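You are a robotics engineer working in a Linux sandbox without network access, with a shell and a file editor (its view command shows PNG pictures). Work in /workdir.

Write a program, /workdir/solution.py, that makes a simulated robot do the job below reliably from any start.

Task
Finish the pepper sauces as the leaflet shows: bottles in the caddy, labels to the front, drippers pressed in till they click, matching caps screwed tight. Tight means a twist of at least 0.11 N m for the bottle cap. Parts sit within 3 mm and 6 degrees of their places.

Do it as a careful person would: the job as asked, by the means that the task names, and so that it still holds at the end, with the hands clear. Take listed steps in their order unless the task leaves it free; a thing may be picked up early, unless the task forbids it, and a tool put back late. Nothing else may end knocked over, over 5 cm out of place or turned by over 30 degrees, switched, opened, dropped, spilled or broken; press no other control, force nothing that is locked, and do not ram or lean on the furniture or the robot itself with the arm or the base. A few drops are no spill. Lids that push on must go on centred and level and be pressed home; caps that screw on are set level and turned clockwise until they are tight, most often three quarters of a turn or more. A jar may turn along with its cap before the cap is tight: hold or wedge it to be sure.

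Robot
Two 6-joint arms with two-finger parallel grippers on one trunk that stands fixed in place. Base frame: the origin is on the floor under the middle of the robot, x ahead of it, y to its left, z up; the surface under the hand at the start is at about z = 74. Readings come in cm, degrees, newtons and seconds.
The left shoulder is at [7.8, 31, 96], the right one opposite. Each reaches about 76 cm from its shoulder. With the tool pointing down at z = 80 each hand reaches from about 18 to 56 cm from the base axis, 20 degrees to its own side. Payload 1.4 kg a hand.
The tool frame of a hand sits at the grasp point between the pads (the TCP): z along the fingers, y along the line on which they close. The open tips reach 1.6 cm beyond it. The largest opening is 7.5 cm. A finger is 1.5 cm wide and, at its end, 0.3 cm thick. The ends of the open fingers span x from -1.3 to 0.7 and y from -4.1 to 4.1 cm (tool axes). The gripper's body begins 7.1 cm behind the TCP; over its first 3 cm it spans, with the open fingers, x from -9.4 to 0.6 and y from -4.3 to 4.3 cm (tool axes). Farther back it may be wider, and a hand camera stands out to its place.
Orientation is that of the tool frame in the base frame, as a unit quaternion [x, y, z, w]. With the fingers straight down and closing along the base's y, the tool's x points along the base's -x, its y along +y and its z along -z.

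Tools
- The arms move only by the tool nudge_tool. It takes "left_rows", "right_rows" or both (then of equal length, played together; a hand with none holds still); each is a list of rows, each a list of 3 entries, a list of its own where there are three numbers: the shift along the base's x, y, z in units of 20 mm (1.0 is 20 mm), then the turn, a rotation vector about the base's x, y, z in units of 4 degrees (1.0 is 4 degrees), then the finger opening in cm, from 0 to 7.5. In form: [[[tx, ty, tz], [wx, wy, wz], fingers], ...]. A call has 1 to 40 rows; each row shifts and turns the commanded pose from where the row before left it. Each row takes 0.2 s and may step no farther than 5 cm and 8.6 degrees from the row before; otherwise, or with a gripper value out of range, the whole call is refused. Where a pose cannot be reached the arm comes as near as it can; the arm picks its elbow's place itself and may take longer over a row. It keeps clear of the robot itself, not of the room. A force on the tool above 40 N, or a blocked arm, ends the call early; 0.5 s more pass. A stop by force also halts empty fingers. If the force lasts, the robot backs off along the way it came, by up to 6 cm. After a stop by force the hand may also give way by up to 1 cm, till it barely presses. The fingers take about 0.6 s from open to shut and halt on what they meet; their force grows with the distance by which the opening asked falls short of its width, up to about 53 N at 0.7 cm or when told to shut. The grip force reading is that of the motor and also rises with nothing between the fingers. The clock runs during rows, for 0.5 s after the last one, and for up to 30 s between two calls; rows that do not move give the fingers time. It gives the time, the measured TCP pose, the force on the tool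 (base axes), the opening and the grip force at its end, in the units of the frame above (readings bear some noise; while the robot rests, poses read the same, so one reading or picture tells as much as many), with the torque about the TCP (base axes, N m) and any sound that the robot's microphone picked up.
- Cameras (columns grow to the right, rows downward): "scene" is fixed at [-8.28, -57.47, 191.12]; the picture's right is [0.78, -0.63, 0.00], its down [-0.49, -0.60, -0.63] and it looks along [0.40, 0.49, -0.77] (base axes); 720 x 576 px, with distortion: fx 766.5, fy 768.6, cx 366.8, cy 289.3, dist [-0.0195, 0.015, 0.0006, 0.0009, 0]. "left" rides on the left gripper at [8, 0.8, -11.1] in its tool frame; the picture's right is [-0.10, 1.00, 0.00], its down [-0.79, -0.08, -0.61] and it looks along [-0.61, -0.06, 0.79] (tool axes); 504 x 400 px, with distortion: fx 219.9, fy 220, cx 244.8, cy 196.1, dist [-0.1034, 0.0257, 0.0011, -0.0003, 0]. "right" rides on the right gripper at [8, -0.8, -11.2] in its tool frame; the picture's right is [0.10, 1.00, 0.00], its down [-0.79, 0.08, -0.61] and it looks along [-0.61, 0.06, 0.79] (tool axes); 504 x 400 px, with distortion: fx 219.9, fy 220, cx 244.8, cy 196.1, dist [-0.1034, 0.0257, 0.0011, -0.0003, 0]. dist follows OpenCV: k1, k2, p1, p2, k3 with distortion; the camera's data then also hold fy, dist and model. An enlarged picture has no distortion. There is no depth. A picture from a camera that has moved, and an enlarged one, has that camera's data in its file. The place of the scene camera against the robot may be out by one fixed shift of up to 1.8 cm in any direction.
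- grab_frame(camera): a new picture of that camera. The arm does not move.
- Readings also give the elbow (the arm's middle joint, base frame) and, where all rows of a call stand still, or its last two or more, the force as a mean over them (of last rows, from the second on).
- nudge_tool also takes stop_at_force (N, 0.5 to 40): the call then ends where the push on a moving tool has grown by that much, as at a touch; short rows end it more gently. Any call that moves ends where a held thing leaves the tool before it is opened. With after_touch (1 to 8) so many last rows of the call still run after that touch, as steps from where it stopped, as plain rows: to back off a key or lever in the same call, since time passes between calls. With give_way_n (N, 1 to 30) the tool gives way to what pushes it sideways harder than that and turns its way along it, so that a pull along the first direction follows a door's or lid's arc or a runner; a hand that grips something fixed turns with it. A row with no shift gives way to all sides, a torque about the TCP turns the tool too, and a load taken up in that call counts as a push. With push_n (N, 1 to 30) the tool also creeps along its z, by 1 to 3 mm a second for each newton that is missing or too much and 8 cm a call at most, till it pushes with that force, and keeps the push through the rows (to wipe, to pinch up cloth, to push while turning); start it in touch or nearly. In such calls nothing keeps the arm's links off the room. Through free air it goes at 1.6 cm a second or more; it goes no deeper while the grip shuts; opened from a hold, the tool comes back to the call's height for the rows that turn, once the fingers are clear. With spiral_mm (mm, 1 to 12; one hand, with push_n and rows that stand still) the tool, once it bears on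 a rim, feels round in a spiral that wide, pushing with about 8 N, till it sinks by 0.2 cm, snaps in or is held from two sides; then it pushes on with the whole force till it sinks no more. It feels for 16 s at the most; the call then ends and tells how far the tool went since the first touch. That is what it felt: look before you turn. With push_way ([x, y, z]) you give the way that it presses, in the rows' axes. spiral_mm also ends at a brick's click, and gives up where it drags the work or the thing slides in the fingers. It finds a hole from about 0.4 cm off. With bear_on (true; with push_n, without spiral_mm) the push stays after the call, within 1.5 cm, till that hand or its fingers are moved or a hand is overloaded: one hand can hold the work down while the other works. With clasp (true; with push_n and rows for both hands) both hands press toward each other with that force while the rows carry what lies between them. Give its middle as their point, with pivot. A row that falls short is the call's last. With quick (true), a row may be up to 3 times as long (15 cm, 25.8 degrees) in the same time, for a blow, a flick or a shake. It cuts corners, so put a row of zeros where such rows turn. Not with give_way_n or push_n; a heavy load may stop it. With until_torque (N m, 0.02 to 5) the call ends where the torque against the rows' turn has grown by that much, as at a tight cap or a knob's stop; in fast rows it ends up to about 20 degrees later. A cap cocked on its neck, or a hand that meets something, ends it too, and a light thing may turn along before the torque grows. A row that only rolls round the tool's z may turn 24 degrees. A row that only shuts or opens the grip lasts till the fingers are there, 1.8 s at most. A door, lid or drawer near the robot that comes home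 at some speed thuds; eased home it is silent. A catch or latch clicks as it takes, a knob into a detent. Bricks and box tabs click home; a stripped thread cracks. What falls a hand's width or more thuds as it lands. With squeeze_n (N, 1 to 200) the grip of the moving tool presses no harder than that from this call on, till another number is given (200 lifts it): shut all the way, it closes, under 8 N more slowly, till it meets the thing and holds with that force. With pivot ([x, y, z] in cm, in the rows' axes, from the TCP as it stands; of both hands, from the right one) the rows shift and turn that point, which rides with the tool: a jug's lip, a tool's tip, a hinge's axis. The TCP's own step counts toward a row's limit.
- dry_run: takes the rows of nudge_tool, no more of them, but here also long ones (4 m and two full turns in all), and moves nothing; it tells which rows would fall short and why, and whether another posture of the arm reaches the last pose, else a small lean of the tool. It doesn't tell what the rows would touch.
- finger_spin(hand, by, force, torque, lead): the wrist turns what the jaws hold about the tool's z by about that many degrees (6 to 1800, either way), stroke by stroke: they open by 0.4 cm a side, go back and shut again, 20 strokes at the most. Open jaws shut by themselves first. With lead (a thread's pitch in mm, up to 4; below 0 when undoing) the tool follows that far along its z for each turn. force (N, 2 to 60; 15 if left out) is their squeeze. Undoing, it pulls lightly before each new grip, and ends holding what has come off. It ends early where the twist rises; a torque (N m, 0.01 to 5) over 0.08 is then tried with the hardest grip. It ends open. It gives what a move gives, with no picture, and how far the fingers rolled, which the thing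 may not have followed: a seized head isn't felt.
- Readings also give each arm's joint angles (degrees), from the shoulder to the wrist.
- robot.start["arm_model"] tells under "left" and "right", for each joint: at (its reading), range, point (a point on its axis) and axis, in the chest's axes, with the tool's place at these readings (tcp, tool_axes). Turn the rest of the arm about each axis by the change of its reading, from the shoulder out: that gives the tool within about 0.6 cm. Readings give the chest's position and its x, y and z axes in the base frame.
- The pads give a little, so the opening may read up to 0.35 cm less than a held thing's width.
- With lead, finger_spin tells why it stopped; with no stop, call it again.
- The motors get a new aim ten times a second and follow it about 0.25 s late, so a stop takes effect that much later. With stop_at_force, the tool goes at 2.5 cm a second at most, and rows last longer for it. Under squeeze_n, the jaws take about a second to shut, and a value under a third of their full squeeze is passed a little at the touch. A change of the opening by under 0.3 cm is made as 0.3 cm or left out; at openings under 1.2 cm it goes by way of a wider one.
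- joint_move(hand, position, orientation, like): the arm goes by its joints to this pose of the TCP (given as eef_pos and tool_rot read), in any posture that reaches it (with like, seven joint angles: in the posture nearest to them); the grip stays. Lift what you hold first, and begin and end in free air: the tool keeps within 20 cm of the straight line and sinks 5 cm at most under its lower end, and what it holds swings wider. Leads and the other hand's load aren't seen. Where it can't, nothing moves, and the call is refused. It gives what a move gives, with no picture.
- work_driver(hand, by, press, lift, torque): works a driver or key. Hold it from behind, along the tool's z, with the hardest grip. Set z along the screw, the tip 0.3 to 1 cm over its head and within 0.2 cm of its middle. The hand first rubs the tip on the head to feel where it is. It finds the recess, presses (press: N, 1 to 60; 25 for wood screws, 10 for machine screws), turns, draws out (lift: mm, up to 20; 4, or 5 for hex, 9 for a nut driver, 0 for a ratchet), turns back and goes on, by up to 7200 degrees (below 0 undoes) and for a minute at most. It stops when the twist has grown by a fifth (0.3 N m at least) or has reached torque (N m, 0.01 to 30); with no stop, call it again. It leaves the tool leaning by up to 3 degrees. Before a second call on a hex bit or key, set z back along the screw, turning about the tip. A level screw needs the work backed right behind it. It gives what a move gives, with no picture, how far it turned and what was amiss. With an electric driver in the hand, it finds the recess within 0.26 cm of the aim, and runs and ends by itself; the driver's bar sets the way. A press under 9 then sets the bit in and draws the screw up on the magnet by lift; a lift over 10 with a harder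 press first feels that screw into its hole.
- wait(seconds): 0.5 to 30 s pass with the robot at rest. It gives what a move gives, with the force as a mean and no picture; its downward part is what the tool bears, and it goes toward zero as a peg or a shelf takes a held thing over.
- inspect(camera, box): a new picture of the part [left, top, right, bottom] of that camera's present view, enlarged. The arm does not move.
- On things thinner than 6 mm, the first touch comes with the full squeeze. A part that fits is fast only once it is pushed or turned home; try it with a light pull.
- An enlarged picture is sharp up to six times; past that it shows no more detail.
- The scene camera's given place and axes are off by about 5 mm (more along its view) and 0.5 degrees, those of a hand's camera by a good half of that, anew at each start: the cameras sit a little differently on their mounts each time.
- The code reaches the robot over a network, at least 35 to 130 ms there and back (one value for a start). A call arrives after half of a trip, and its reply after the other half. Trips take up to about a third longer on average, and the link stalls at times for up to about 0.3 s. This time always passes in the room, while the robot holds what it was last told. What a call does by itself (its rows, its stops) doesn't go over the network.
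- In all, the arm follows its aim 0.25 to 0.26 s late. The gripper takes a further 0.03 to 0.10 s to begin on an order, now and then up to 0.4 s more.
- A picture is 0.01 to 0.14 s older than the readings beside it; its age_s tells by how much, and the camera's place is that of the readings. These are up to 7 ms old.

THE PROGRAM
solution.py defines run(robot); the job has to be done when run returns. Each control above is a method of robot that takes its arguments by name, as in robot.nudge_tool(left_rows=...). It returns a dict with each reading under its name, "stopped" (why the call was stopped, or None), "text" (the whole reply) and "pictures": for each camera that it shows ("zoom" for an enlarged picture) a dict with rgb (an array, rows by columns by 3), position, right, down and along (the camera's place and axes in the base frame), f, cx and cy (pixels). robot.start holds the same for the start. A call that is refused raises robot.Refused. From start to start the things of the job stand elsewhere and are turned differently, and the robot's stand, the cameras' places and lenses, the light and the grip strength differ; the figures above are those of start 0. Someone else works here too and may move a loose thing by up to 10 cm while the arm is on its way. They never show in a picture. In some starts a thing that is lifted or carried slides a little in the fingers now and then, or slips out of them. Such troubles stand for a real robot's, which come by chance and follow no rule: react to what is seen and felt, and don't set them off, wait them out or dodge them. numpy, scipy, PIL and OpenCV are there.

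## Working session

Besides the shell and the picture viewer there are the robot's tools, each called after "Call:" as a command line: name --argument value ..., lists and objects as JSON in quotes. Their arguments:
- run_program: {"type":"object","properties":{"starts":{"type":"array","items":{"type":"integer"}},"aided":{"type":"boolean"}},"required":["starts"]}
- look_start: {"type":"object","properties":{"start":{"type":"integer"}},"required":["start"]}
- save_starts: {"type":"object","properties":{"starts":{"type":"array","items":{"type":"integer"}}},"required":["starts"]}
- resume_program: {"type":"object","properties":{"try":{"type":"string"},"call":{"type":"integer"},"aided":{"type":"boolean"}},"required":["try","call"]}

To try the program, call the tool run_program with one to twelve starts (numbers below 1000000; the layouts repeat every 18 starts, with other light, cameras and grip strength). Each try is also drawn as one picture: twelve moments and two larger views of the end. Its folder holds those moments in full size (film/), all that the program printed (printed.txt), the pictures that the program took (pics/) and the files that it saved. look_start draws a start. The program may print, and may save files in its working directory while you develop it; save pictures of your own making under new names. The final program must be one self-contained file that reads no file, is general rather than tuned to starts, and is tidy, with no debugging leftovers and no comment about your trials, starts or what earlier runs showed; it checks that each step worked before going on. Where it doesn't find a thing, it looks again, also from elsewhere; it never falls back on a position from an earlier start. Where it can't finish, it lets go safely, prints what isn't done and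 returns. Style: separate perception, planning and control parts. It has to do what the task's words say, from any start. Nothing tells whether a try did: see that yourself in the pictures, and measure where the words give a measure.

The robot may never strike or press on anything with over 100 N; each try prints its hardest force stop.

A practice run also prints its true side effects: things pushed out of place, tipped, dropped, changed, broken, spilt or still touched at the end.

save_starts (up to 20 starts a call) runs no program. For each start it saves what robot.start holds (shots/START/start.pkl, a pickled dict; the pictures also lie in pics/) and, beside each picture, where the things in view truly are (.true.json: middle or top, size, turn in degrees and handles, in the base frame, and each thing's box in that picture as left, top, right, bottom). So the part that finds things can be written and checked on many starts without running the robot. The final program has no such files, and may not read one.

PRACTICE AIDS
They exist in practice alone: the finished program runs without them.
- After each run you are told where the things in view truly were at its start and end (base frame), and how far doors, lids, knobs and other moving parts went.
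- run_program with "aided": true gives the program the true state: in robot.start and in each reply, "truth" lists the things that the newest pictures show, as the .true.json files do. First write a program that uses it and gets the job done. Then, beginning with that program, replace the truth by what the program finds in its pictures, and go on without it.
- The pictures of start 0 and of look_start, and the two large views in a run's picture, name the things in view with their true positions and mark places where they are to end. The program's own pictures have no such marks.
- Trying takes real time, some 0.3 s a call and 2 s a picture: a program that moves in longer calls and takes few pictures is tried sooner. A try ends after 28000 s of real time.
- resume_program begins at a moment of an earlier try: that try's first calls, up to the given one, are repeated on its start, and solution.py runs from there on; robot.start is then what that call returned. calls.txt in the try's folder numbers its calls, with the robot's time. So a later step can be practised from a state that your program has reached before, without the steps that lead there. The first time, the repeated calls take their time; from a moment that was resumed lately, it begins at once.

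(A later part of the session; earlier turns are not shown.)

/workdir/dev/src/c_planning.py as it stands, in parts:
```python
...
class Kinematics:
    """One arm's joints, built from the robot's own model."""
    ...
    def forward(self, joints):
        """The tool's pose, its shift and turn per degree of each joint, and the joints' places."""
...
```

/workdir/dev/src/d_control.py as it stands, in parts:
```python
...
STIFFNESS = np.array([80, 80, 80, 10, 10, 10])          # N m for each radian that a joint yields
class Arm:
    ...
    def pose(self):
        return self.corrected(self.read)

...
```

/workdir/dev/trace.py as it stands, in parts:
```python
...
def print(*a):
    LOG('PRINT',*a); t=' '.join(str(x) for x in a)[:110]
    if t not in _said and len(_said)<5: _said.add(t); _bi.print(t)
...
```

```bash
cd /workdir; ls runs | tail -5; head -c 900 runs/049_start183/wrench.txt; wc -l runs/049_*/wrench.txt; sed -n 1,30p dev/mini.py; cat dev/xlib.py | head -20
```

```text
048_start190
048_start192
049_start183
049_start184
049_start185
(2, 'left', ['follow', 'travel', 'survey', 'attempt'], None, False, [[31.816, 17.104, 87.498, 75.333, 89.237, 31.483], [0.074, -0.004, -0.008, -0.053, 0.033, -0.023], [-0.472, -9.698, 103.559, 80.611, 89.496, -0.581], [0.257, -9.205, 103.086, 79.815, 90.49, 0.24], [-0.531, -0.797, 0.699, 0.69, -0.85, -0.641], [1.3, -0.9, 1.8, 0.02, -0.07, 0.02]])
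(4, 'right', ['follow', 'travel', 'survey', 'attempt'], None, False, [[-33.29, 5.081, 93.345, 81.492, 90.765, -32.613], [-0.08, -0.091, 0.085, -0.042, -0.075, -0.097], [0.452, -9.677, 103.543, 79.366, 90.504, 0.562], [0.269, -8.652, 102.73, 80.078, 89.792, 0.155], [0.313, -1.01, 0.835, -0.657, 0.713, 0.475], [2.1, -0.8, 2.0, 0.03, 0.03, 0.0]])
(7, 'left', ['follow', 'travel', 'move', 'take_stand'], None, False, [[0.257, -9.205, 103.086, 79.815, 90.49, 0.24], [-0.531, -0.797, 0.699, 0.69, -0.85, -0.641], [-0.472, -7.698, 101.859, 80.187, 89.496,    116 runs/049_start183/wrench.txt
   120 runs/049_start184/wrench.txt
   153 runs/049_start185/wrench.txt
   389 total
import pickle, time
from PIL import Image
class H:
    def __init__(s,robot,side):
        s.r=robot;s.side=side;s.last=robot.start;s.grip=min(7.5,robot.start[side+'_grip_width']);s.log=[]
    def pose(s): return np.array(s.last[s.side+'_eef_pos']),Rot.from_quat(s.last[s.side+'_tool_rot']).as_matrix()
    def rows(s,dp,dw,grip=None,step=3.0,ang=7.0,extra=0,nmin=1,**kw):
        if grip is not None: s.grip=grip
        n=int(max(nmin,np.ceil(np.linalg.norm(dp)/step),np.ceil(np.linalg.norm(dw)/ang)))
        rows=[[list(map(float,np.array(dp)/n/2)),list(map(float,np.array(dw)/n/4)),float(s.grip)]]*n+[[[0,0,0],[0,0,0],float(s.grip)]]*extra
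        t=time.time()
        for i in range(0,len(rows),40):
            s.last=s.r.nudge_tool(**{s.side+'_rows':rows[i:i+40]},**kw)
        s.dt=time.time()-t
        return s.last
    def goto(s,p,R,n=2,**kw):
        for i in range(n):
            p0,R0=s.pose()
            s.rows(np.array(p)-p0,np.degrees(Rot.from_matrix(R@R0.T).as_rotvec()),**kw)
            p0,R0=s.pose()
            print(s.side,'err',np.round(p0-p,2),np.round(np.degrees(Rot.from_matrix(R0@R.T).as_rotvec()),2),s.last[s.side+'_force'],s.last['stopped'],round(s.dt,2))
    def snap(s,name,box=None,cam=None):
        cam=cam or s.side
        r=s.r.grab_frame(camera=cam) if box is None else s.r.inspect(camera=cam,box=[float(b) for b in box])
        p=r['pictures'][cam if box is None else 'zoom']
        pickle.dump({'pic':p,'read':{k:v for k,v in s.last.items() if k!='pictures'},'truth':r.get('truth'),'side':s.side},open(name+'.pkl','wb'))
        Image.fromarray(p['rgb']).save(name+'.png')
        return r
    def zoom_at(s,name,P,size,cam=None):
        cam=cam or s.side

def truths(robot,cam='scene'): return robot.grab_frame(camera=cam)['truth']
def pick(T,name,near):
    c=[t for t in T if t['name']==name]
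    return min(c,key=lambda t:norm(np.array(t['centre'][:2])-np.array(near)[:2])) if c else None
def tp(t): return upright(t['centre'][0],t['centre'][1],t['yaw'],t['centre'][2]-t['size'][2]/2)
def look(arm,shape,guess,colour,name,level=TABLE,radius=4,others=(),border=3,points=None,slack=(1,1,1,3,3,6.),learn=True,rough=(16,8)):
    v=arm.view(apply(guess,shape.corners if points is None else points),border)
    m=v.mask(colour)
    g,sc=match_mask(v,shape,guess,m,radius,others) if radius else (guess,0)
    f=fit_edges(v,shape,g,np.array(slack,float),others=others,mask=m,rough=rough)
    show(v,[(shape,f.frame,others)],name); keep(v,f'{_n[0]:03d}_'+name,T=f.frame,wood=arm.wood,others=[o[1] for o in others],hand=arm.pose)
    T=arm.learn(f,level) if f.share>0.6 and learn else f.frame
    print(_n[0],name,'score %.2f share %.2f'%(sc,f.share),f.count,'at',T[:3,3],'yaw %.1f tilt %.1f'%(yaw_of(T),tilt_of(T)),'err',arm.error)
    return T
def go(arm,T,point=(0,0,0),**kw):
    ok=arm.line(T,**kw); m0=arm.miss(T,point); s=arm.settle(T,point); m=arm.miss(T,point)
    if not ok or not s: print('  go',ok,s,*m0,'->',*m,arm.stopped or '')
def extra(arm): return [l for l in arm.text.split('\n') if not l.startswith(('left','right','chest','clock'))]
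def near(arm,shape,guess,name,others=(),points=None,border=1,slack=(.3,.3,.3,.5,.5,1),radius=.9,depth=.5,v=None):
```

```bash
cd /workdir/dev; ls ../shots | head -30 | tr '\n' ' '; cat > an17.py <<'EOF'
import sys,pickle,numpy as np,glob
src=''.join(open(f).read() for f in sorted(glob.glob('/workdir/dev/src/*.py')))
exec(src)
np.set_printoptions(precision=1,suppress=True,linewidth=220,sign=' ')
st=pickle.load(open(sorted(glob.glob('/workdir/shots/*/start.pkl'))[0],'rb'))
chest=pose(st["chest position"],np.array(st["chest axes"]).T)
K={s:Kinematics(st['arm_model'][s],chest) for s in('left','right')}
def load(d):
    return [eval(l) for l in open('/workdir/runs/%s/wrench.txt'%d)]
def Lof(side,j,w):
    J=K[side].forward(np.array(j))[1]; w=np.array(w)
    tau=-(np.degrees(w[:3]@J[:3])/100+w[3:]@J[3:])
    return np.degrees(tau/STIFFNESS),tau
if __name__=='__main__':
  for c,side,names,ld,stp,(j0,l0,aim,j,l,w) in load(sys.argv[1])[int(sys.argv[2]):int(sys.argv[3])]:
    L,tau=Lof(side,j,w)
    print(c,side[0],'/'.join(n[:5] for n in names[:3]).ljust(17),'S' if stp else ' ','j',np.round(np.array(j)[1:3]),'lead',np.array(l),'L',L)
EOF
python3 an17.py 049_start185 14 100
```

```text
0 1 10 11 12 13 14 15 16 17 2 3 4 5 6 7 8 9 45 r follo/trave/move    j [ 42.  64.] lead [-0.3  1.  -0.8  0.6 -0.2  0.7] L [-0.3 -0.4 -0.9 -5.7  1.1 -0.4]
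47 r follo/trave/move    j [ 56.  32.] lead [ 0.4  1.  -0.8  0.7  0.6  0.3] L [-0.1 -0.7 -1.  -7.1  0.1  0. ]
49 r follo/trave/move    j [  8.  86.] lead [ 0.3 -1.1  0.7  0.7  0.7  0.6] L [ 0.1  0.2  0.8  4.5  0.  -0.5]
51 r follo/trave/park    j [-11. 104.] lead [-0.3 -0.9  0.8  0.7 -0.4 -0.5] L [-0.   0.   0.4  2.9  0.2 -0.4]
52 l follo/trave/move    j [ 12.  88.] lead [ 0.4  1.  -0.8  0.7  0.6  0.7] L [ 0.3 -0.2 -0.6 -4.  -0.5  0.8]
53 l follo/run/sweep     j [  8.  93.] lead [-0.4 -1.   0.4 -0.4 -1.  -0.5] L [-0.2  0.2  0.7  4.   0.2 -0.8]
54 l follo/run/sweep     j [  6.  96.] lead [-0.3 -1.   0.6 -0.5 -0.7 -0.5] L [-0.2  0.2  0.8  4.9  0.3 -0.9]
55 l follo/run/sweep     j [  4.  99.] lead [-0.1 -1.2  0.9 -0.9 -0.6 -0.6] L [-0.4  0.3  0.7  4.   1.2 -0.7]
56 l follo/run/sweep     j [   2.  101.] lead [-0.1 -1.   0.5 -0.4 -0.7 -0.7] L [ 0.2  0.1  0.6  4.1 -0.6 -0.3]
57 l follo/run/sweep     j [   2.  101.] lead [-0.4 -1.   0.7 -0.4 -0.8 -0.7] L [-0.1  0.2  0.8  4.7  0.4 -0.4]
58 l follo/run/sweep     j [   2.  101.] lead [-0.3 -0.5 -1.3  1.2 -0.6 -0.6] L [-0.2 -0.3 -0.3 -0.8  0.6 -0.2]
59 l follo/run/sweep     j [   3.  100.] lead [-0.3  1.  -1.   1.  -0.8 -0.8] L [-0.3 -0.3 -0.7 -3.6  1.1 -0.5]
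60 l follo/run/sweep     j [  4.  98.] lead [-0.2  0.9 -0.9  1.3 -0.6 -0.7] L [ 0.1 -0.1 -0.7 -4.  -0.7 -0.4]
61 l follo/run/sweep     j [  6.  95.] lead [-0.1  1.2 -1.3  1.5 -0.4 -0.9] L [-0.2 -0.2 -0.6 -3.2  0.5 -0.8]
62 l follo/run/sweep     j [ 10.  91.] lead [ 0.1  0.8 -0.8  0.7 -0.2 -0.6] L [-0.2 -0.3 -0.6 -3.1  0.1 -0.4]
63 l follo/run/sweep     j [ 13.  86.] lead [-0.   0.9 -0.6  0.3 -0.3 -0.5] L [-0.3 -0.4 -0.9 -4.7  0.1 -0.9]
64 l relax/run/run       j [ 13.  86.] lead [ 0.  -0.   0.1 -0.1  0.  -0.1] L [-0.1 -0.2 -0.2 -0.5  0.2 -0.1]
65 l follo/run/line      j [ 12.  88.] lead [ 0.4  0.9 -0.7  0.5  0.5  0.6] L [ 0.3 -0.  -0.7 -4.9 -0.9  1.1]
66 l follo/run/sweep     j [  9.  93.] lead [-0.5 -1.3  0.8 -0.7 -1.3 -1. ] L [-0.4 -0.   0.4  2.6  1.4 -0.8]
67 l follo/run/sweep     j [  6.  96.] lead [-0.3 -1.1  0.6 -0.4 -0.6 -0.6] L [-0.2  0.4  0.9  4.3  0.4 -0.8]
68 l follo/run/sweep     j [  4.  99.] lead [-0.3 -1.2  0.9 -0.9 -0.7 -0.9] L [-0.2  0.1  0.8  4.8  0.7 -0.9]
69 l follo/run/sweep     j [   2.  101.] lead [-0.2 -1.   0.4 -0.1 -0.6 -0.4] L [-0.2  0.2  0.5  2.8  0.4 -0.2]
70 l follo/run/sweep     j [   2.  102.] lead [-0.  -0.8  0.3 -0.3 -0.3 -0.7] L [ 0.1  0.2  0.7  3.6 -0.3 -0. ]
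71 l follo/run/sweep     j [   2.  101.] lead [-0.   1.  -1.   1.1 -0.4 -0.9] L [-0.2 -0.1 -0.7 -4.7  0.5 -0.5]
72 l follo/run/sweep     j [   3.  100.] lead [-0.2  1.1 -1.2  1.3 -0.6 -0.7] L [-0.1 -0.1 -0.7 -4.4  0.3 -0.6]
73 l follo/run/sweep     j [  4.  98.] lead [-0.1  1.2 -1.4  1.3 -0.3 -0.6] L [-0.2 -0.4 -0.9 -4.5  0.7 -0.6]
74 l follo/run/sweep     j [  7.  95.] lead [-0.2  1.1 -1.1  1.2 -0.5 -0.8] L [-0.2 -0.3 -0.7 -3.6  0.3 -0.7]
75 l follo/run/sweep     j [ 10.  91.] lead [-0.   0.7 -0.8  1.  -0.3 -0.6] L [-0.  -0.1 -0.4 -2.4 -0.1 -0.4]
76 l follo/run/sweep     j [ 13.  86.] lead [-0.   0.5 -0.4  0.5 -0.3 -0.7] L [-0.5 -0.2 -0.9 -5.7  1.2 -1.2]
77 l relax/run/run       j [ 13.  86.] lead [ 0.  -0.   0.1 -0.1  0.   0. ] L [-0.1 -0.2 -0.1  0.5  0.  -0.1]
78 l follo/trave/park    j [-12. 106.] lead [-0.4 -0.8  0.7  0.8  0.6  0.5] L [-0.2  0.2  0.6  2.7  1.  -0.1]
79 r follo/trave/move    j [ 50.  60.] lead [ 0.4  1.1 -0.9  0.8  0.7  0.6] L [ 0.3 -0.5 -1.1 -7.2 -0.6  1.4]
81 r follo/run/line      j [ 53.  63.] lead [-0.3  1.1  0.5 -0.5  0.7 -0.5] L [-0.1  0.5  0.1 -1.2  0.3 -0.1]
82 r jog/trim/settl      j [ 53.  63.] lead [-0.1  0.3  0.3 -0.6  0.2  0.5] L [-0.  -0.3 -0.5 -2.9  0.2  0.6]
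84 r follo/run/line      j [ 56.  62.] lead [-0.4  1.   0.1 -0.8  0.5 -0.6] L [ 0.1 -0.1 -0.5 -3.4  0.   0.2]
85 r jog/trim/settl      j [ 57.  62.] lead [-0.2  1.   0.2 -0.1  0.2 -0.5] L [-0.1 -0.5 -0.9 -5.4  0.6  0.5]
87 r follo/run/line      j [ 59.  62.] lead [-0.4  1.   1.2 -0.6  0.2  0.7] L [-0.2  0.3  0.2 -0.1  0.4  0.3]
88 r jog/trim/settl      j [ 59.  62.] lead [-0.2  0.4  0.3  0.4 -0.7  0.2] L [ 0.6 -0.5 -0.9 -5.7 -1.6  1.1]
89 r jog/trim/settl      j [ 60.  62.] lead [-0.   0.9  0.5 -0.7 -0.1 -0.4] L [-0.1 -0.2 -0.7 -5.5  0.5  0.4]
90 r grip/appro/slide    j [ 60.  62.] lead [-0.   0.9  0.5 -0.3 -0.2 -0.2] L [-0.1  0.1 -0.5 -4.7 -0.3  0.2]
91 r follo/slide/bring   j [ 44.  94.] lead [-0.7 -2.   2.  -0.2 -0.1 -0.9] L [-0.6  0.2  0.8  5.2  0.5 -0.8]
92 r relax/let_g/slide   j [ 44.  94.] lead [-0.1 -0.1  0.1 -0.1  0.  -0.1] L [-0.2 -0.8 -0.8 -2.9  0.3  0.2]
93 r grip/let_g/slide    j [ 44.  94.] lead [-0.  -0.   0.2  0.1  0.  -0. ] L [ 0.  -0.  -0.5 -3.3 -0.1  0.2]
94 r follo/towar/withd   j [ 30.  96.] lead [ 0.4 -1.3  1.1  0.7  0.7  0.4] L [ 0.2  0.2  0.7  4.3 -0.8  0.2]
96 r follo/trave/move    j [ 57.  30.] lead [-0.3  0.2  1.1 -0.3 -0.3 -0.6] L [-0.2 -0.9 -1.  -6.5 -0.1 -0.9]
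98 r follo/trave/park    j [-11. 104.] lead [-0.3 -0.9  0.8  0.7  0.7  0.5] L [-0.1  0.2  0.5  2.5  0.4 -0.1]
99 l follo/trave/move    j [ 32.  83.] lead [ 0.4  1.  -0.7 -0.8  0.5  0.5] L [ 0.2 -0.3 -0.7 -4.1 -0.3  0.7]
101 l follo/run/line      j [ 39.  81.] lead [ 0.4  1.  -0.7 -0.7 -0.5 -0.5] L [ 0.3 -0.2 -0.7 -4.7 -1.2  0.3]
102 l jog/trim/settl      j [ 39.  81.] lead [ 0.2  0.3 -0.2  0.8 -0.2  0.5] L [-0.  -0.  -0.2 -1.  -0.   0.3]
103 l jog/trim/settl      j [ 39.  81.] lead [ 0.1  1.2 -0.5  0.6 -0.6 -0.6] L [ 0.1  0.1 -0.2 -1.9 -0.7  0.1]
105 l follo/run/line      j [ 42.  82.] lead [ 0.1  1.1  0.2 -0.5  0.7  0.6] L [ 0.1  0.2  0.1 -0.5 -0.1  0.3]
106 l jog/trim/settl      j [ 42.  82.] lead [ 0.   0.3  0.3 -1.1  0.2 -0.5] L [-0.2  0.3 -0.1 -1.7  0.7 -0.2]
107 l jog/trim/settl      j [ 43.  82.] lead [ 0.1  0.2  0.4 -0.7  0.6  0.5] L [ 0.1  0.5  0.3  0.4 -0.3  0.2]
108 l jog/trim/settl      j [ 43.  82.] lead [ 0.1  0.2  0.2  0.6  0.1 -0.8] L [ 0.   0.1  0.   0.2  0.  -0. ]
110 l follo/run/line      j [ 45.  81.] lead [-0.2  1.  -0.8 -0.7  0.3 -0.2] L [-0.2 -0.2 -0.8 -5.4  0.6  0. ]
111 l jog/trim/settl      j [ 45.  81.] lead [-0.2  0.3 -0.1 -0.2 -0.7  0.4] L [ 0.1  0.3  0.1 -0.6 -0.6  0.3]
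112 l grip/appro/pick     j [ 45.  81.] lead [-0.1  0.2 -0.  -0.3 -0.6  0.4] L [ 0.3  0.  -0.1 -0.7 -0.9  0.4]
113 l follo/run/line      j [ 44.  79.] lead [-0.1 -1.5 -1.   0.7 -0.4  0.3] L [-0.1 -1.  -0.7 -1.1  0.2  0.1]
115 l follo/trave/move    j [  18.  115.] lead [ 0.2 -1.2  0.9  0.3  0.2  0.4] L [-0.1 -0.6  0.1  3.1  0.6 -0.6]
117 l follo/run/line      j [  21.  117.] lead [-0.4  1.   1.  -0.9 -0.7 -0.6] L [-0.3 -0.3 -0.3 -0.4  0.9 -0.1]
118 l follo/run/line      j [  22.  119.] lead [-0.1  2.1  1.2 -2.  -0.8 -0.4] L [-0.1  1.4  0.9  0.4  0.7 -0. ]
119 l relax/land/put_d    j [  22.  118.] lead [ 0.   0.1  0.2 -0.3  0.   0. ] L [-0.1 -0.6 -0.4 -0.   0.3 -0.2]
120 l relax/let_g/land    j [  22.  118.] lead [-0.1  0.  -0.   0.1 -0.1  0.1] L [-0.  -0.7 -0.6 -0.7  0.4 -0.1]
121 l grip/let_g/land     j [  22.  118.] lead [ 0.  -0.1  0.2 -0.2 -0.1  0. ] L [ 0.  -0.   0.1  0.6 -0.3 -0.3]
122 l follo/towar/withd   j [  13.  108.] lead [ 0.4 -1.  -0.7  0.8  0.5  0.5] L [ 0.1 -0.1 -0.1  0.3  0.  -0. ]
123 l follo/trave/park    j [-11. 104.] lead [-0.2 -1.1 -0.5  0.5 -0.3 -0.4] L [-0.  -0.1 -0.2 -0.5  0.3 -0.4]
125 r follo/trave/move    j [ 58.  36.] lead [ 0.4  1.  -0.7  0.6 -0.3 -0.5] L [-0.2 -0.6 -1.  -8.3  0.5 -0.1]
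127 r follo/run/line      j [ 68.  28.] lead [ 0.5  0.7 -0.2 -0.6 -0.1 -0.5] L [-0.1 -0.  -0.5 -5.6  0.5 -0.1]
128 r jog/trim/settl      j [ 68.  27.] lead [ 0.2 -0.2  1.1  0.2 -0.2 -0.2] L [ 0.4  0.5  0.3  1.3 -0.8  0.2]
129 r jog/trim/settl      j [ 69.  25.] lead [ 0.2 -0.8  1.4 -0.9 -0.5 -0.6] L [-0.2  0.4  0.4  2.7  0.5 -0.3]
130 r jog/trim/settl      j [ 71.  23.] lead [ 0.1  0.3  1.4  0.1 -0.1  0.7] L [-0.2 -0.1 -0.3 -3.4  0.2  0.2]
131 r jog/trim/settl      j [ 71.  24.] lead [ 0.2 -1.  -0.8  0.5 -0.2  0.5] L [ 0.1 -0.3 -0.2 -0.9 -0.3  0.3]
132 r jog/trim/settl      j [ 71.  21.] lead [ 0.2 -1.6  1.4 -1.1 -0.1  0.7] L [-0.   0.2  0.4  3.7 -0.1  0.1]
134 r follo/run/line      j [ 72.  27.] lead [ 0.1  0.4  1.1 -0.9  0.7 -0.5] L [ 0.1 -0.6 -0.9 -7.5 -0.  -0. ]
135 r jog/trim/settl      j [ 73.  25.] lead [ 0.1 -0.3 -0.4 -0.5  0.6 -0.1] L [ 0.2  0.4  0.4  3.  -0.3 -0.2]
136 r jog/trim/settl      j [ 72.  28.] lead [ 0.1  0.1 -1.4  1.1  0.2  0.6] L [ 0.1 -0.   0.1  2.  -0.2  0.1]
137 r jog/trim/settl      j [ 70.  29.] lead [ 0.2 -0.8 -1.  -0.3  0.2 -0.4] L [ 0.1 -0.6 -0.3 -0.6 -0.1 -0.2]
138 r jog/trim/settl      j [ 71.  28.] lead [ 0.1 -0.7  0.4  0.4  0.1  0.6] L [-0.2  0.2  0.6  5.6  0.5  0.1]
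140 r follo/run/line      j [ 73.  25.] lead [ 0.1  0.9 -0.1 -0.6 -0.4 -0.7] L [-0.1 -0.2 -0.2 -1.3  0.4 -0.3]
141 r jog/trim/settl      j [ 73.  30.] lead [ 0.   0.8 -0.4  0.7  0.5 -0.3] L [-0.2  1.6  1.4  7.4  0.5 -0.2]
142 r jog/trim/settl      j [ 73.  25.] lead [ 0.   0.4  0.1  0.3  0.2 -0.9] L [-0.1  0.8  0.6  2.1  0.3 -0.3]
143 r jog/trim/settl      j [ 72.  30.] lead [-0.   0.6  0.  -0.2  0.1 -0.7] L [-0.1  0.   0.1  0.5  0.4 -0.3]
144 r jog/trim/settl      j [ 73.  27.] lead [ 0.  -0.1 -0.3  0.1  0.1 -0.8] L [ 0.1 -0.  -0.  -0.1 -0.1 -0. ]
145 r grip/appro/pick     j [ 72.  25.] lead [ 0.1  0.3  1.9 -0.   0.1 -0.5] L [ 0.2  0.4  0.  -2.2  0.2 -0.4]
146 r follo/run/line      j [ 74.  19.] lead [ 0.1  1.1 -1.4  1.1  0.1 -0.4] L [-0.2 -1.1 -0.6 -0.4  0.5 -0. ]
149 r follo/trave/move    j [ 45.  58.] lead [ 0.   0.2  1.4 -1.1  0.5 -0.3] L [-0.4 -1.2 -1.5 -7.6  0.7 -1.3]
```

```bash
cd /workdir; ls -d runs/048*; grep -n "tighten" runs/048_start185/log.txt; ls runs/048_start185 | head -5; awk '/tighten/{c++} c>=1' runs/048_start185/log.txt | grep -E "tighten|stroke|sweep|grip|LAG|missed|PRINT" | cut -c1-230 | head -70
```

```text
runs/048_start181
runs/048_start182
runs/048_start185
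runs/048_start186
runs/048_start190
runs/048_start192
386:[454 1026] tighten green cap
413:[531 1190] RECOVER a pose is out of the left arm's reach ['attempt:2304', 'set_cap:2223', 'tighten:2254', 'reach:1643', 'line:1592', 'run:1575']
415:[535 1196] tighten green cap
442:[626 1424]     tighten TURNED 732
474:[663 1505] tighten red cap
510:[808 1855]     tighten TURNED 724
542:[838 1918] tighten yellow cap
576:[977 2226]     tighten TURNED 736
calls.txt
film
film.png
k0001.pkl
k0002.pkl
[454 1026] tighten green cap
[454 1026]     stroke left t10 35 -97
[476 1066]     sweep 33 5 3 2 4 6 2 6 1 0 4 1 miss [ 0.03  0.14 -1.37  0.5  -0.05  0.02] F [0.  0.4 0.3]
[485 1077]     settle missed [ 0.    0.01 -0.05 -0.83 -2.33  0.3 ]
[496 1095]     grip (0, 25) -> 2.85 at [45.7 -0.  88.4] h33 t10
[507 1133]     sweep 33 0 6 5 1 4 4 -3 3 5 4 7 miss [ 0.2   0.12 -0.85  0.36 -0.42  0.05] F [-4.5  3.6  0.5]
[509 1137]     grip (5.2,) -> 5.24 at [45.4 -0.6 88.6] h-97 t10
[515 1150]     grip (0, 25) -> 2.91 at [45.8  0.  88.2] h35 t11
[526 1180]     LAG left from [ 39.  55.  42.  71.  83. -37.] aim [ 40.  53.  48.  69.  82. -49.] got [ 39.  56.  41.  73.  81. -49.] F [-2.1  0.7 -0.6] tw 0.07 None []
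[527 1183]     LAG left from [ 39.  56.  41.  73.  81. -49.] aim [ 40.  53.  48.  70.  81. -57.] got [ 40.  56.  41.  75.  81. -56.] F [-4.5  3.7 -3.2] tw 0.08 None []
[527 1183]     sweep 33 1 2 5 -1 2 0 -1 7 0 5 4 7 miss [ 0.12  0.2  -1.39  0.26 -1.   -0.07] F [-4.5  3.7 -3.2]
[528 1186]     LAG left from [ 40.  56.  41.  75.  81. -56.] aim [ 40.  56.  41.  75.  81. -56.] got [ 40.  60.  31.  81.  81. -56.] F [-5.3  3.6 -3.3] tw -0.01 None []
[529 1187]     LAG left from [ 40.  60.  31.  81.  81. -56.] aim  got [ 40.  61.  29.  80.  80. -57.] F [ 1.7 -1.2  0.8] tw 0.01 None []
[529 1187]     grip (5.2,) -> 5.21 at [46.2 -1.2 89.8] h-97 t11
[530 1188]     settle missed [ -3.21   3.48  -3.69  -3.17  11.31 129.95]
[531 1190] PRINT Starting over: a pose is out of the left arm's reach
[531 1190] RECOVER a pose is out of the left arm's reach ['attempt:2304', 'set_cap:2223', 'tighten:2254', 'reach:1643', 'line:1592', 'run:1575']
[535 1196] tighten green cap
[535 1196]     stroke right t20 96 -36
[555 1236]     sweep 33 3 4 3 2 4 8 4 4 5 5 5 miss [-0.05 -0.06 -0.05 -0.22  0.22 -0.11] F [-3.8 -4.2 -0.6]
[559 1245]     grip (0, 25) -> 2.89 at [45.3 -0.2 88.3] h96 t20
[571 1280]     sweep 33 1 0 1 8 0 1 -1 1 3 3 2 -2 miss [-0.04  0.04 -0.62  0.09  1.06 -0.82] F [-1.6 -3.   2. ]
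[573 1284]     grip (5.2,) -> 5.17 at [45.7 -0.4 88. ] h-35 t21
[576 1292]     grip (0, 25) -> 2.87 at [45.3 -0.1 88.2] h96 t20
[587 1327]     sweep 33 4 1 1 5 0 0 -1 0 1 5 1 miss [-0.13  0.3  -0.71  0.23  1.03 -0.31] F [-3.2 -3.1  2.1]
[589 1331]     grip (5.2,) -> 5.24 at [45.9 -0.6 88.1] h-36 t21
[592 1340]     grip (0, 25) -> 2.93 at [45.4 -0.3 88. ] h96 t20
[603 1372]     sweep 33 1 0 4 6 1 -1 0 2 2 0 4 miss [ 0.02  0.17 -0.61 -0.31  0.48 -0.47] F [-4.3 -2.9  1.6]
[605 1376]     grip (5.2,) -> 5.21 at [45.8 -0.4 88. ] h-36 t20
[612 1389]     grip (0, 25) -> 2.85 at [45.2 -0.2 88. ] h98 t19
[622 1418]     sweep 18 -1 3 5 10 14 14 16 18 17 38 miss [-0.02 -0.16 -0.68 -0.37  0.62 -2.95] F [-1.5 -1.   4.9]
[624 1421]     grip (5.2,) -> 5.15 at [45.6 -0.1 88. ] h27 t21
[626 1424]     tighten TURNED 732
[639 1445]     grip (0, 25) -> 2.93 at [ 56.8 -27.6  76.3] h0 t10
[662 1503]     grip (5.2,) -> 5.22 at [ 49.  -15.1  88.5] h27 t7
[663 1505] tighten red cap
[663 1505]     stroke right t10 91 -41
[683 1539]     sweep 33 6 3 0 1 4 5 3 3 2 7 3 miss [-0.35 -0.    0.03 -0.7   0.6   0.08] F [ 3.5  1.9 -0.3]
[694 1558]     settle missed [ 0.03  0.07  0.13 -0.23  2.05 -0.56]
[703 1568]     settle missed [ 0.06 -0.01  0.2  -0.23  2.11 -1.28]
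[704 1571]     grip (0, 25) -> 2.94 at [ 48.3 -14.9  88.2] h92 t10
[717 1615]     sweep 33 2 5 7 8 5 1 3 1 -1 7 2 -0 3 miss [-0.04  0.15 -0.27 -0.11  0.44 -0.49] F [0.6 0.1 3. ]
[719 1619]     grip (5.2,) -> 5.21 at [ 48.8 -15.5  87.7] h-40 t10
[724 1631]     grip (0, 25) -> 2.85 at [ 48.4 -14.8  88.3] h93 t10
[736 1671]     sweep 33 -1 6 8 6 5 5 3 2 2 3 1 5 miss [ 0.01  0.17 -0.6   0.63  0.63 -0.94] F [0.7 0.6 4.9]
[738 1674]     grip (5.2,) -> 5.24 at [ 49.1 -15.3  88.2] h-40 t11
[741 1682]     grip (0, 25) -> 2.91 at [ 48.3 -14.7  88.3] h92 t10
[754 1718]     sweep 33 0 3 7 7 4 4 2 3 4 8 2 0 3 miss [-0.08  0.26 -0.7   0.39  0.74 -0.44] F [2.  1.3 7.4]
[756 1722]     grip (5.2,) -> 5.21 at [ 49.2 -15.4  88.2] h-40 t11
[760 1731]     grip (0, 25) -> 2.89 at [ 48.4 -14.8  88.2] h92 t10
[772 1764]     sweep 33 -3 -1 6 6 1 2 7 2 3 1 -1 2 miss [ 0.    0.14 -0.62  0.32  0.52 -0.69] F [3.  1.1 9.9]
[774 1768]     grip (5.2,) -> 5.17 at [ 49.1 -15.2  88. ] h-40 t11
[779 1777]     grip (0, 25) -> 2.89 at [ 48.4 -14.8  87.9] h91 t10
[791 1815]     sweep 33 0 7 4 4 2 4 2 6 5 2 2 5 miss [-0.05  0.25 -0.45  0.66  0.51 -0.31] F [2.6 0.8 6.5]
[793 1820]     grip (5.2,) -> 5.24 at [ 49.1 -15.4  87.7] h-40 t11
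[796 1828]     grip (0, 25) -> 2.93 at [ 48.3 -14.8  87.9] h92 t10
[804 1849]     sweep 16 1 4 8 4 14 16 16 24 miss [-0.18  0.04 -0.69 -0.    0.88 -1.39] F [2.1 0.6 7.8]
[806 1852]     grip (5.2,) -> 5.21 at [ 48.9 -14.9  87.9] h29 t11
[808 1855]     tighten TURNED 724
[818 1872]     grip (0, 25) -> 2.93 at [ 62.7 -22.7  76.5] h0 t29
[837 1917]     grip (5.2,) -> 5.22 at [47.3 -7.6 88.6] h42 t27
[838 1918] tighten yellow cap
[838 1919]     stroke right t10 101 -31
[859 1948]     sweep 33 1 2 -1 0 5 7 7 3 6 6 3 miss [ 0.15 -0.05  0.75  0.3  -0.84 -0.45] F [ 3.2  1.9 -0.4]
[870 1964]     grip (0, 25) -> 2.93 at [46.8 -7.5 88.1] h100 t10
[882 1998]     sweep 33 6 4 6 7 3 -3 0 -2 3 0 -3 6 miss [-0.04  0.08 -0.3   0.58  0.13 -0.34] F [1.  0.3 3.7]
[884 2001]     grip (5.2,) -> 5.21 at [47.6 -7.8 88.1] h-31 t10
[889 2012]     grip (0, 25) -> 2.87 at [46.8 -7.5 88.2] h102 t10
[901 2043]     sweep 33 2 0 6 7 4 0 -5 -3 1 -3 3 6 miss [ 0.08  0.03 -0.42  0.81 -0.3  -0.3 ] F [-3.  -2.4  0.6]
[903 2047]     grip (5.2,) -> 5.17 at [47.7 -7.7 88.7] h-31 t10
```

```bash
cd /workdir; grep -h -E "SINK|ENTERED|LAG|PRINT" runs/048_start181/log.txt | cut -c1-200 | head -60; grep -n "BOTTLE =\|BOTTLE_TOP\b.*=\|^NECK\|^CAP\b\|CAP_LOOSE.*=\|^GRIPS\|^ENTRY\|^HOVERS" -A2 dev/src/*.py | cut -c1-200 | head -40
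```

```text
[97 211]     SINK yellow bottle want 1.92 got 2.27 calls 6 F [-1.2 -0.1 -0.9]
[100 216]     ENTERED yellow bottle True [-0.01 -0.1   1.67] tilt 2.3
[131 291] PRINT Starting over: the red bottle stands elsewhere than planned for
[195 427]     SINK red bottle want 1.89 got 1.96 calls 4 F [-1.3 -0.5 -1. ]
[198 432]     ENTERED red bottle True [-0.11  0.07  1.94] tilt 3.9
[244 537]     SINK green bottle want 1.88 got 1.92 calls 4 F [-1.2  0.7 -1.1]
[247 541]     ENTERED green bottle True [-0.03  0.25  1.92] tilt 2.8
[291 667]     SINK dripper want 1.30 got 1.20 calls 3 F [-0.8 -0.4  2.6]
[293 670]     ENTERED dripper True [ 0.03 -0.01  0.13] tilt 2.4
[338 777]     SINK dripper want 1.33 got 1.25 calls 3 F [-1.3 -0.5  3.4]
[340 780]     ENTERED dripper True [-0.02 -0.02  0.12] tilt 1.5
[344 788]     LAG right from [ 40.  40.  72.  70.  92. -98.] aim [ 40.  44.  75.  70.  88. -98.] got [ 40.  40.  72.  70.  92. -98.] F [ 0.1  1.2 14.2] tw 0.01 None []
[351 809] PRINT Starting over: the dripper stands elsewhere than planned for
[394 903]     SINK dripper want 1.29 got 1.20 calls 4 F [-2.3 -2.3  1.8]
[396 906]     ENTERED dripper True [0.01 0.05 0.17] tilt 1.8
[430 983]     SINK red cap want 2.24 got 2.27 calls 5 F [-1.5 -0.1  2.4]
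[432 986]     ENTERED red cap True [-0.01  0.05  0.01] tilt 0.7
[432 986]     ENTERED red cap True [-0.01  0.05  0.01] tilt 0.7
[597 1377]     SINK green cap want 2.22 got 2.17 calls 5 F [-1.7 -0.9  1.6]
[599 1380]     ENTERED green cap True [-0.08 -0.08  0.1 ] tilt 0.7
[599 1380]     ENTERED green cap True [-0.08 -0.08  0.1 ] tilt 0.7
[628 1429]     LAG left from [ 38.  50.  54.  73.  80. -58.] aim [35. 48. 57. 73. 99. 70.] got [ 36.  50.  53.  76. 100.  70.] F [-2.1  0.3 -1. ] tw -0.01 None []
[678 1534]     LAG left from [ 38.  50.  55.  68.  84. -26.] aim [ 39.  48.  59.  67.  83. -39.] got [ 38.  50.  54.  70.  82. -38.] F [-2.5  2.8 -0.6] tw 0.03 None []
[679 1537]     LAG left from [ 38.  50.  54.  70.  82. -38.] aim [ 39.  48.  59.  69.  81. -50.] got [ 39.  50.  54.  71.  80. -50.] F [-3.7  3.3 -0.2] tw 0.08 None []
[680 1540]     LAG left from [ 39.  50.  54.  71.  80. -50.] aim [ 40.  48.  59.  70.  80. -58.] got [ 39.  50.  53.  73.  80. -58.] F [-2.4  2.  -0.1] tw 0.04 None []
[681 1542]     LAG left from [ 39.  50.  53.  73.  80. -58.] aim [ 39.  50.  53.  73.  80. -58.] got [ 39.  53.  46.  78.  79. -58.] F [-5.8  4.3 -3.7] tw 0.02 None []
[682 1544]     LAG left from [ 39.  53.  46.  78.  79. -58.] aim  got [ 39.  53.  46.  78.  80. -58.] F [-0.9 -0.2  0.2] tw 0.0 None []
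[696 1583]     LAG left from [ 38.  50.  55.  69.  82. -35.] aim [ 39.  48.  59.  68.  82. -47.] got [ 38.  50.  55.  70.  81. -46.] F [-4.4  3.7 -4. ] tw 0.07 None []
[697 1586]     LAG left from [ 38.  50.  55.  70.  81. -46.] aim [ 40.  48.  59.  69.  80. -58.] got [ 39.  49.  55.  72.  80. -58.] F [-3.7  3.7 -3.7] tw 0.06 None []
[698 1588]     LAG left from [ 39.  49.  55.  72.  80. -58.] aim [ 39.  49.  55.  72.  80. -58.] got [ 38.  52.  50.  76.  80. -58.] F [-4.   4.5 -3.5] tw -0.01 None []
[804 1843]     SINK yellow cap want 1.95 got 1.94 calls 4 F [-2.6 -0.3  1.5]
[806 1846]     ENTERED yellow cap True [-0.01 -0.01  0.03] tilt 0.5
[806 1846]     ENTERED yellow cap True [-0.01 -0.01  0.03] tilt 0.5
[968 2185]     LAG left from [ 54.  47.  91.  16. 123.  50.] aim [ 52.  50.  87.  15. 127.  49.] got [ 54.  49.  88.  19. 122.  49.] F [-8.6  3.2  1.1] tw 0.09 None []
[982 2216] PRINT The pepper sauces are finished.
dev/src/a_geometry.py:24:BOTTLE_TOP, CAP_TOP, REST_TOP, REST_PITCH = 11.8, 3.5, 1.6, 5.0
dev/src/a_geometry.py:25:CAP_LOOSE, CAP_TIGHT = BOTTLE_TOP - 0.65, BOTTLE_TOP - 1.25     # where a cap's rim stands on its bottle
dev/src/a_geometry.py-26-PLUG, FLANGE, SPOUT = 0.81, 0.93, 1.75  # a dripper's frame lies on the underside of its flange
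dev/src/a_geometry.py-27-FINGERTIP, OPEN = 1.6, 7.5
--
dev/src/a_geometry.py:233:NECK = Shape(Loft([circle(9.0, 1.095, -1), circle(10.41, 1.107, -1)]),
dev/src/a_geometry.py:234:             Loft([circle(10.41, 1.107, 1), circle(11.735, 1.113, 1), circle(BOTTLE_TOP, 1.075)], glass=True),
dev/src/a_geometry.py:235:             Loft([circle(11.0, 0.647), circle(11.75, 0.647, 1), circle(BOTTLE_TOP, 0.9)], hole=True))
dev/src/a_geometry.py:236:BOTTLE = Shape(Loft([(0, 1.97, 1.97, 0.5, 0), (7.8, 1.97, 1.97, 0.5, 0), (9.48, 0.79, 0.79, 0.17, -1)]), *NECK.lofts, period=90)
dev/src/a_geometry.py:237:CAP = Shape(Loft([circle(0, 1.495), circle(3.33, 1.495, 1), circle(CAP_TOP, 1.35, 1)]),
dev/src/a_geometry.py-238-            Loft([circle(0, 1.2, 1), circle(0.01, 0.01)], hole=True))
dev/src/a_geometry.py-239-DRIPPER_HEAD = Shape(*dripper_head())
--
dev/src/c_tasks.py:22:GRIPS = {
dev/src/c_tasks.py-23-    BOTTLE: Grip((0, 0, 6.8), SQUARE, (7, 15, 25, 35, 45), (15, 18), 6.6, 30, 3.97, (9, 4.5, 1.5)),
dev/src/c_tasks.py-24-    CAP: Grip((0, 0, 2.3), ROUND, (0, 10, 20, 30, 40), (5, 22), 5.2, 25, 2.87, (7, 3.5, 0)),
--
dev/src/c_tasks.py:49:GRIPS.update({lie: righting_grip(lie) for lies in LIES.values() for lie in lies[1:]})
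dev/src/c_tasks.py-50-SPOUT_GRIP = Grip((0, 0, 1.3), ROUND, (0, 6, 12, 18, 24), (0, 12), 3.6, 30, 0.7, (6, 2.5, 0.6), (0.1, 0, 2.05), 0.5, play=1.0)
dev/src/c_tasks.py-51-WALL_GRIPS = [Grip((side * POCKET_PITCH / 2, 0, 3.7), (90, 270), (10, 20, 28, 36), (20, 25), 5.5, 25, 3.36, (9, 5, 2.5), (-0.3, 0, 0))
--
dev/src/c_tasks.py:55:ENTRY = {BOTTLE: CADDY_TOP - POCKET_FLOOR, DRIPPER: PLUG, CAP: BOTTLE_TOP + FLANGE - CAP_LOOSE}
dev/src/c_tasks.py:56:HOVERS = {BOTTLE: (2.3, 1.6, 1.0, 0.6), DRIPPER: (2.5, 1.8, 0.9, 0.45), CAP: (2.6, 1.9, 1.15, 0.5)}
dev/src/c_tasks.py-57-SIGHTED = {BOTTLE: 27, DRIPPER: 15, CAP: 24}    # at a greater tilt of the hand, the camera judges the entry badly
dev/src/c_tasks.py-58-DETOUR = {BOTTLE: 7, DRIPPER: 11, CAP: 7}       # the cost of a stopover on the table, where a dripper stands none too firmly
```

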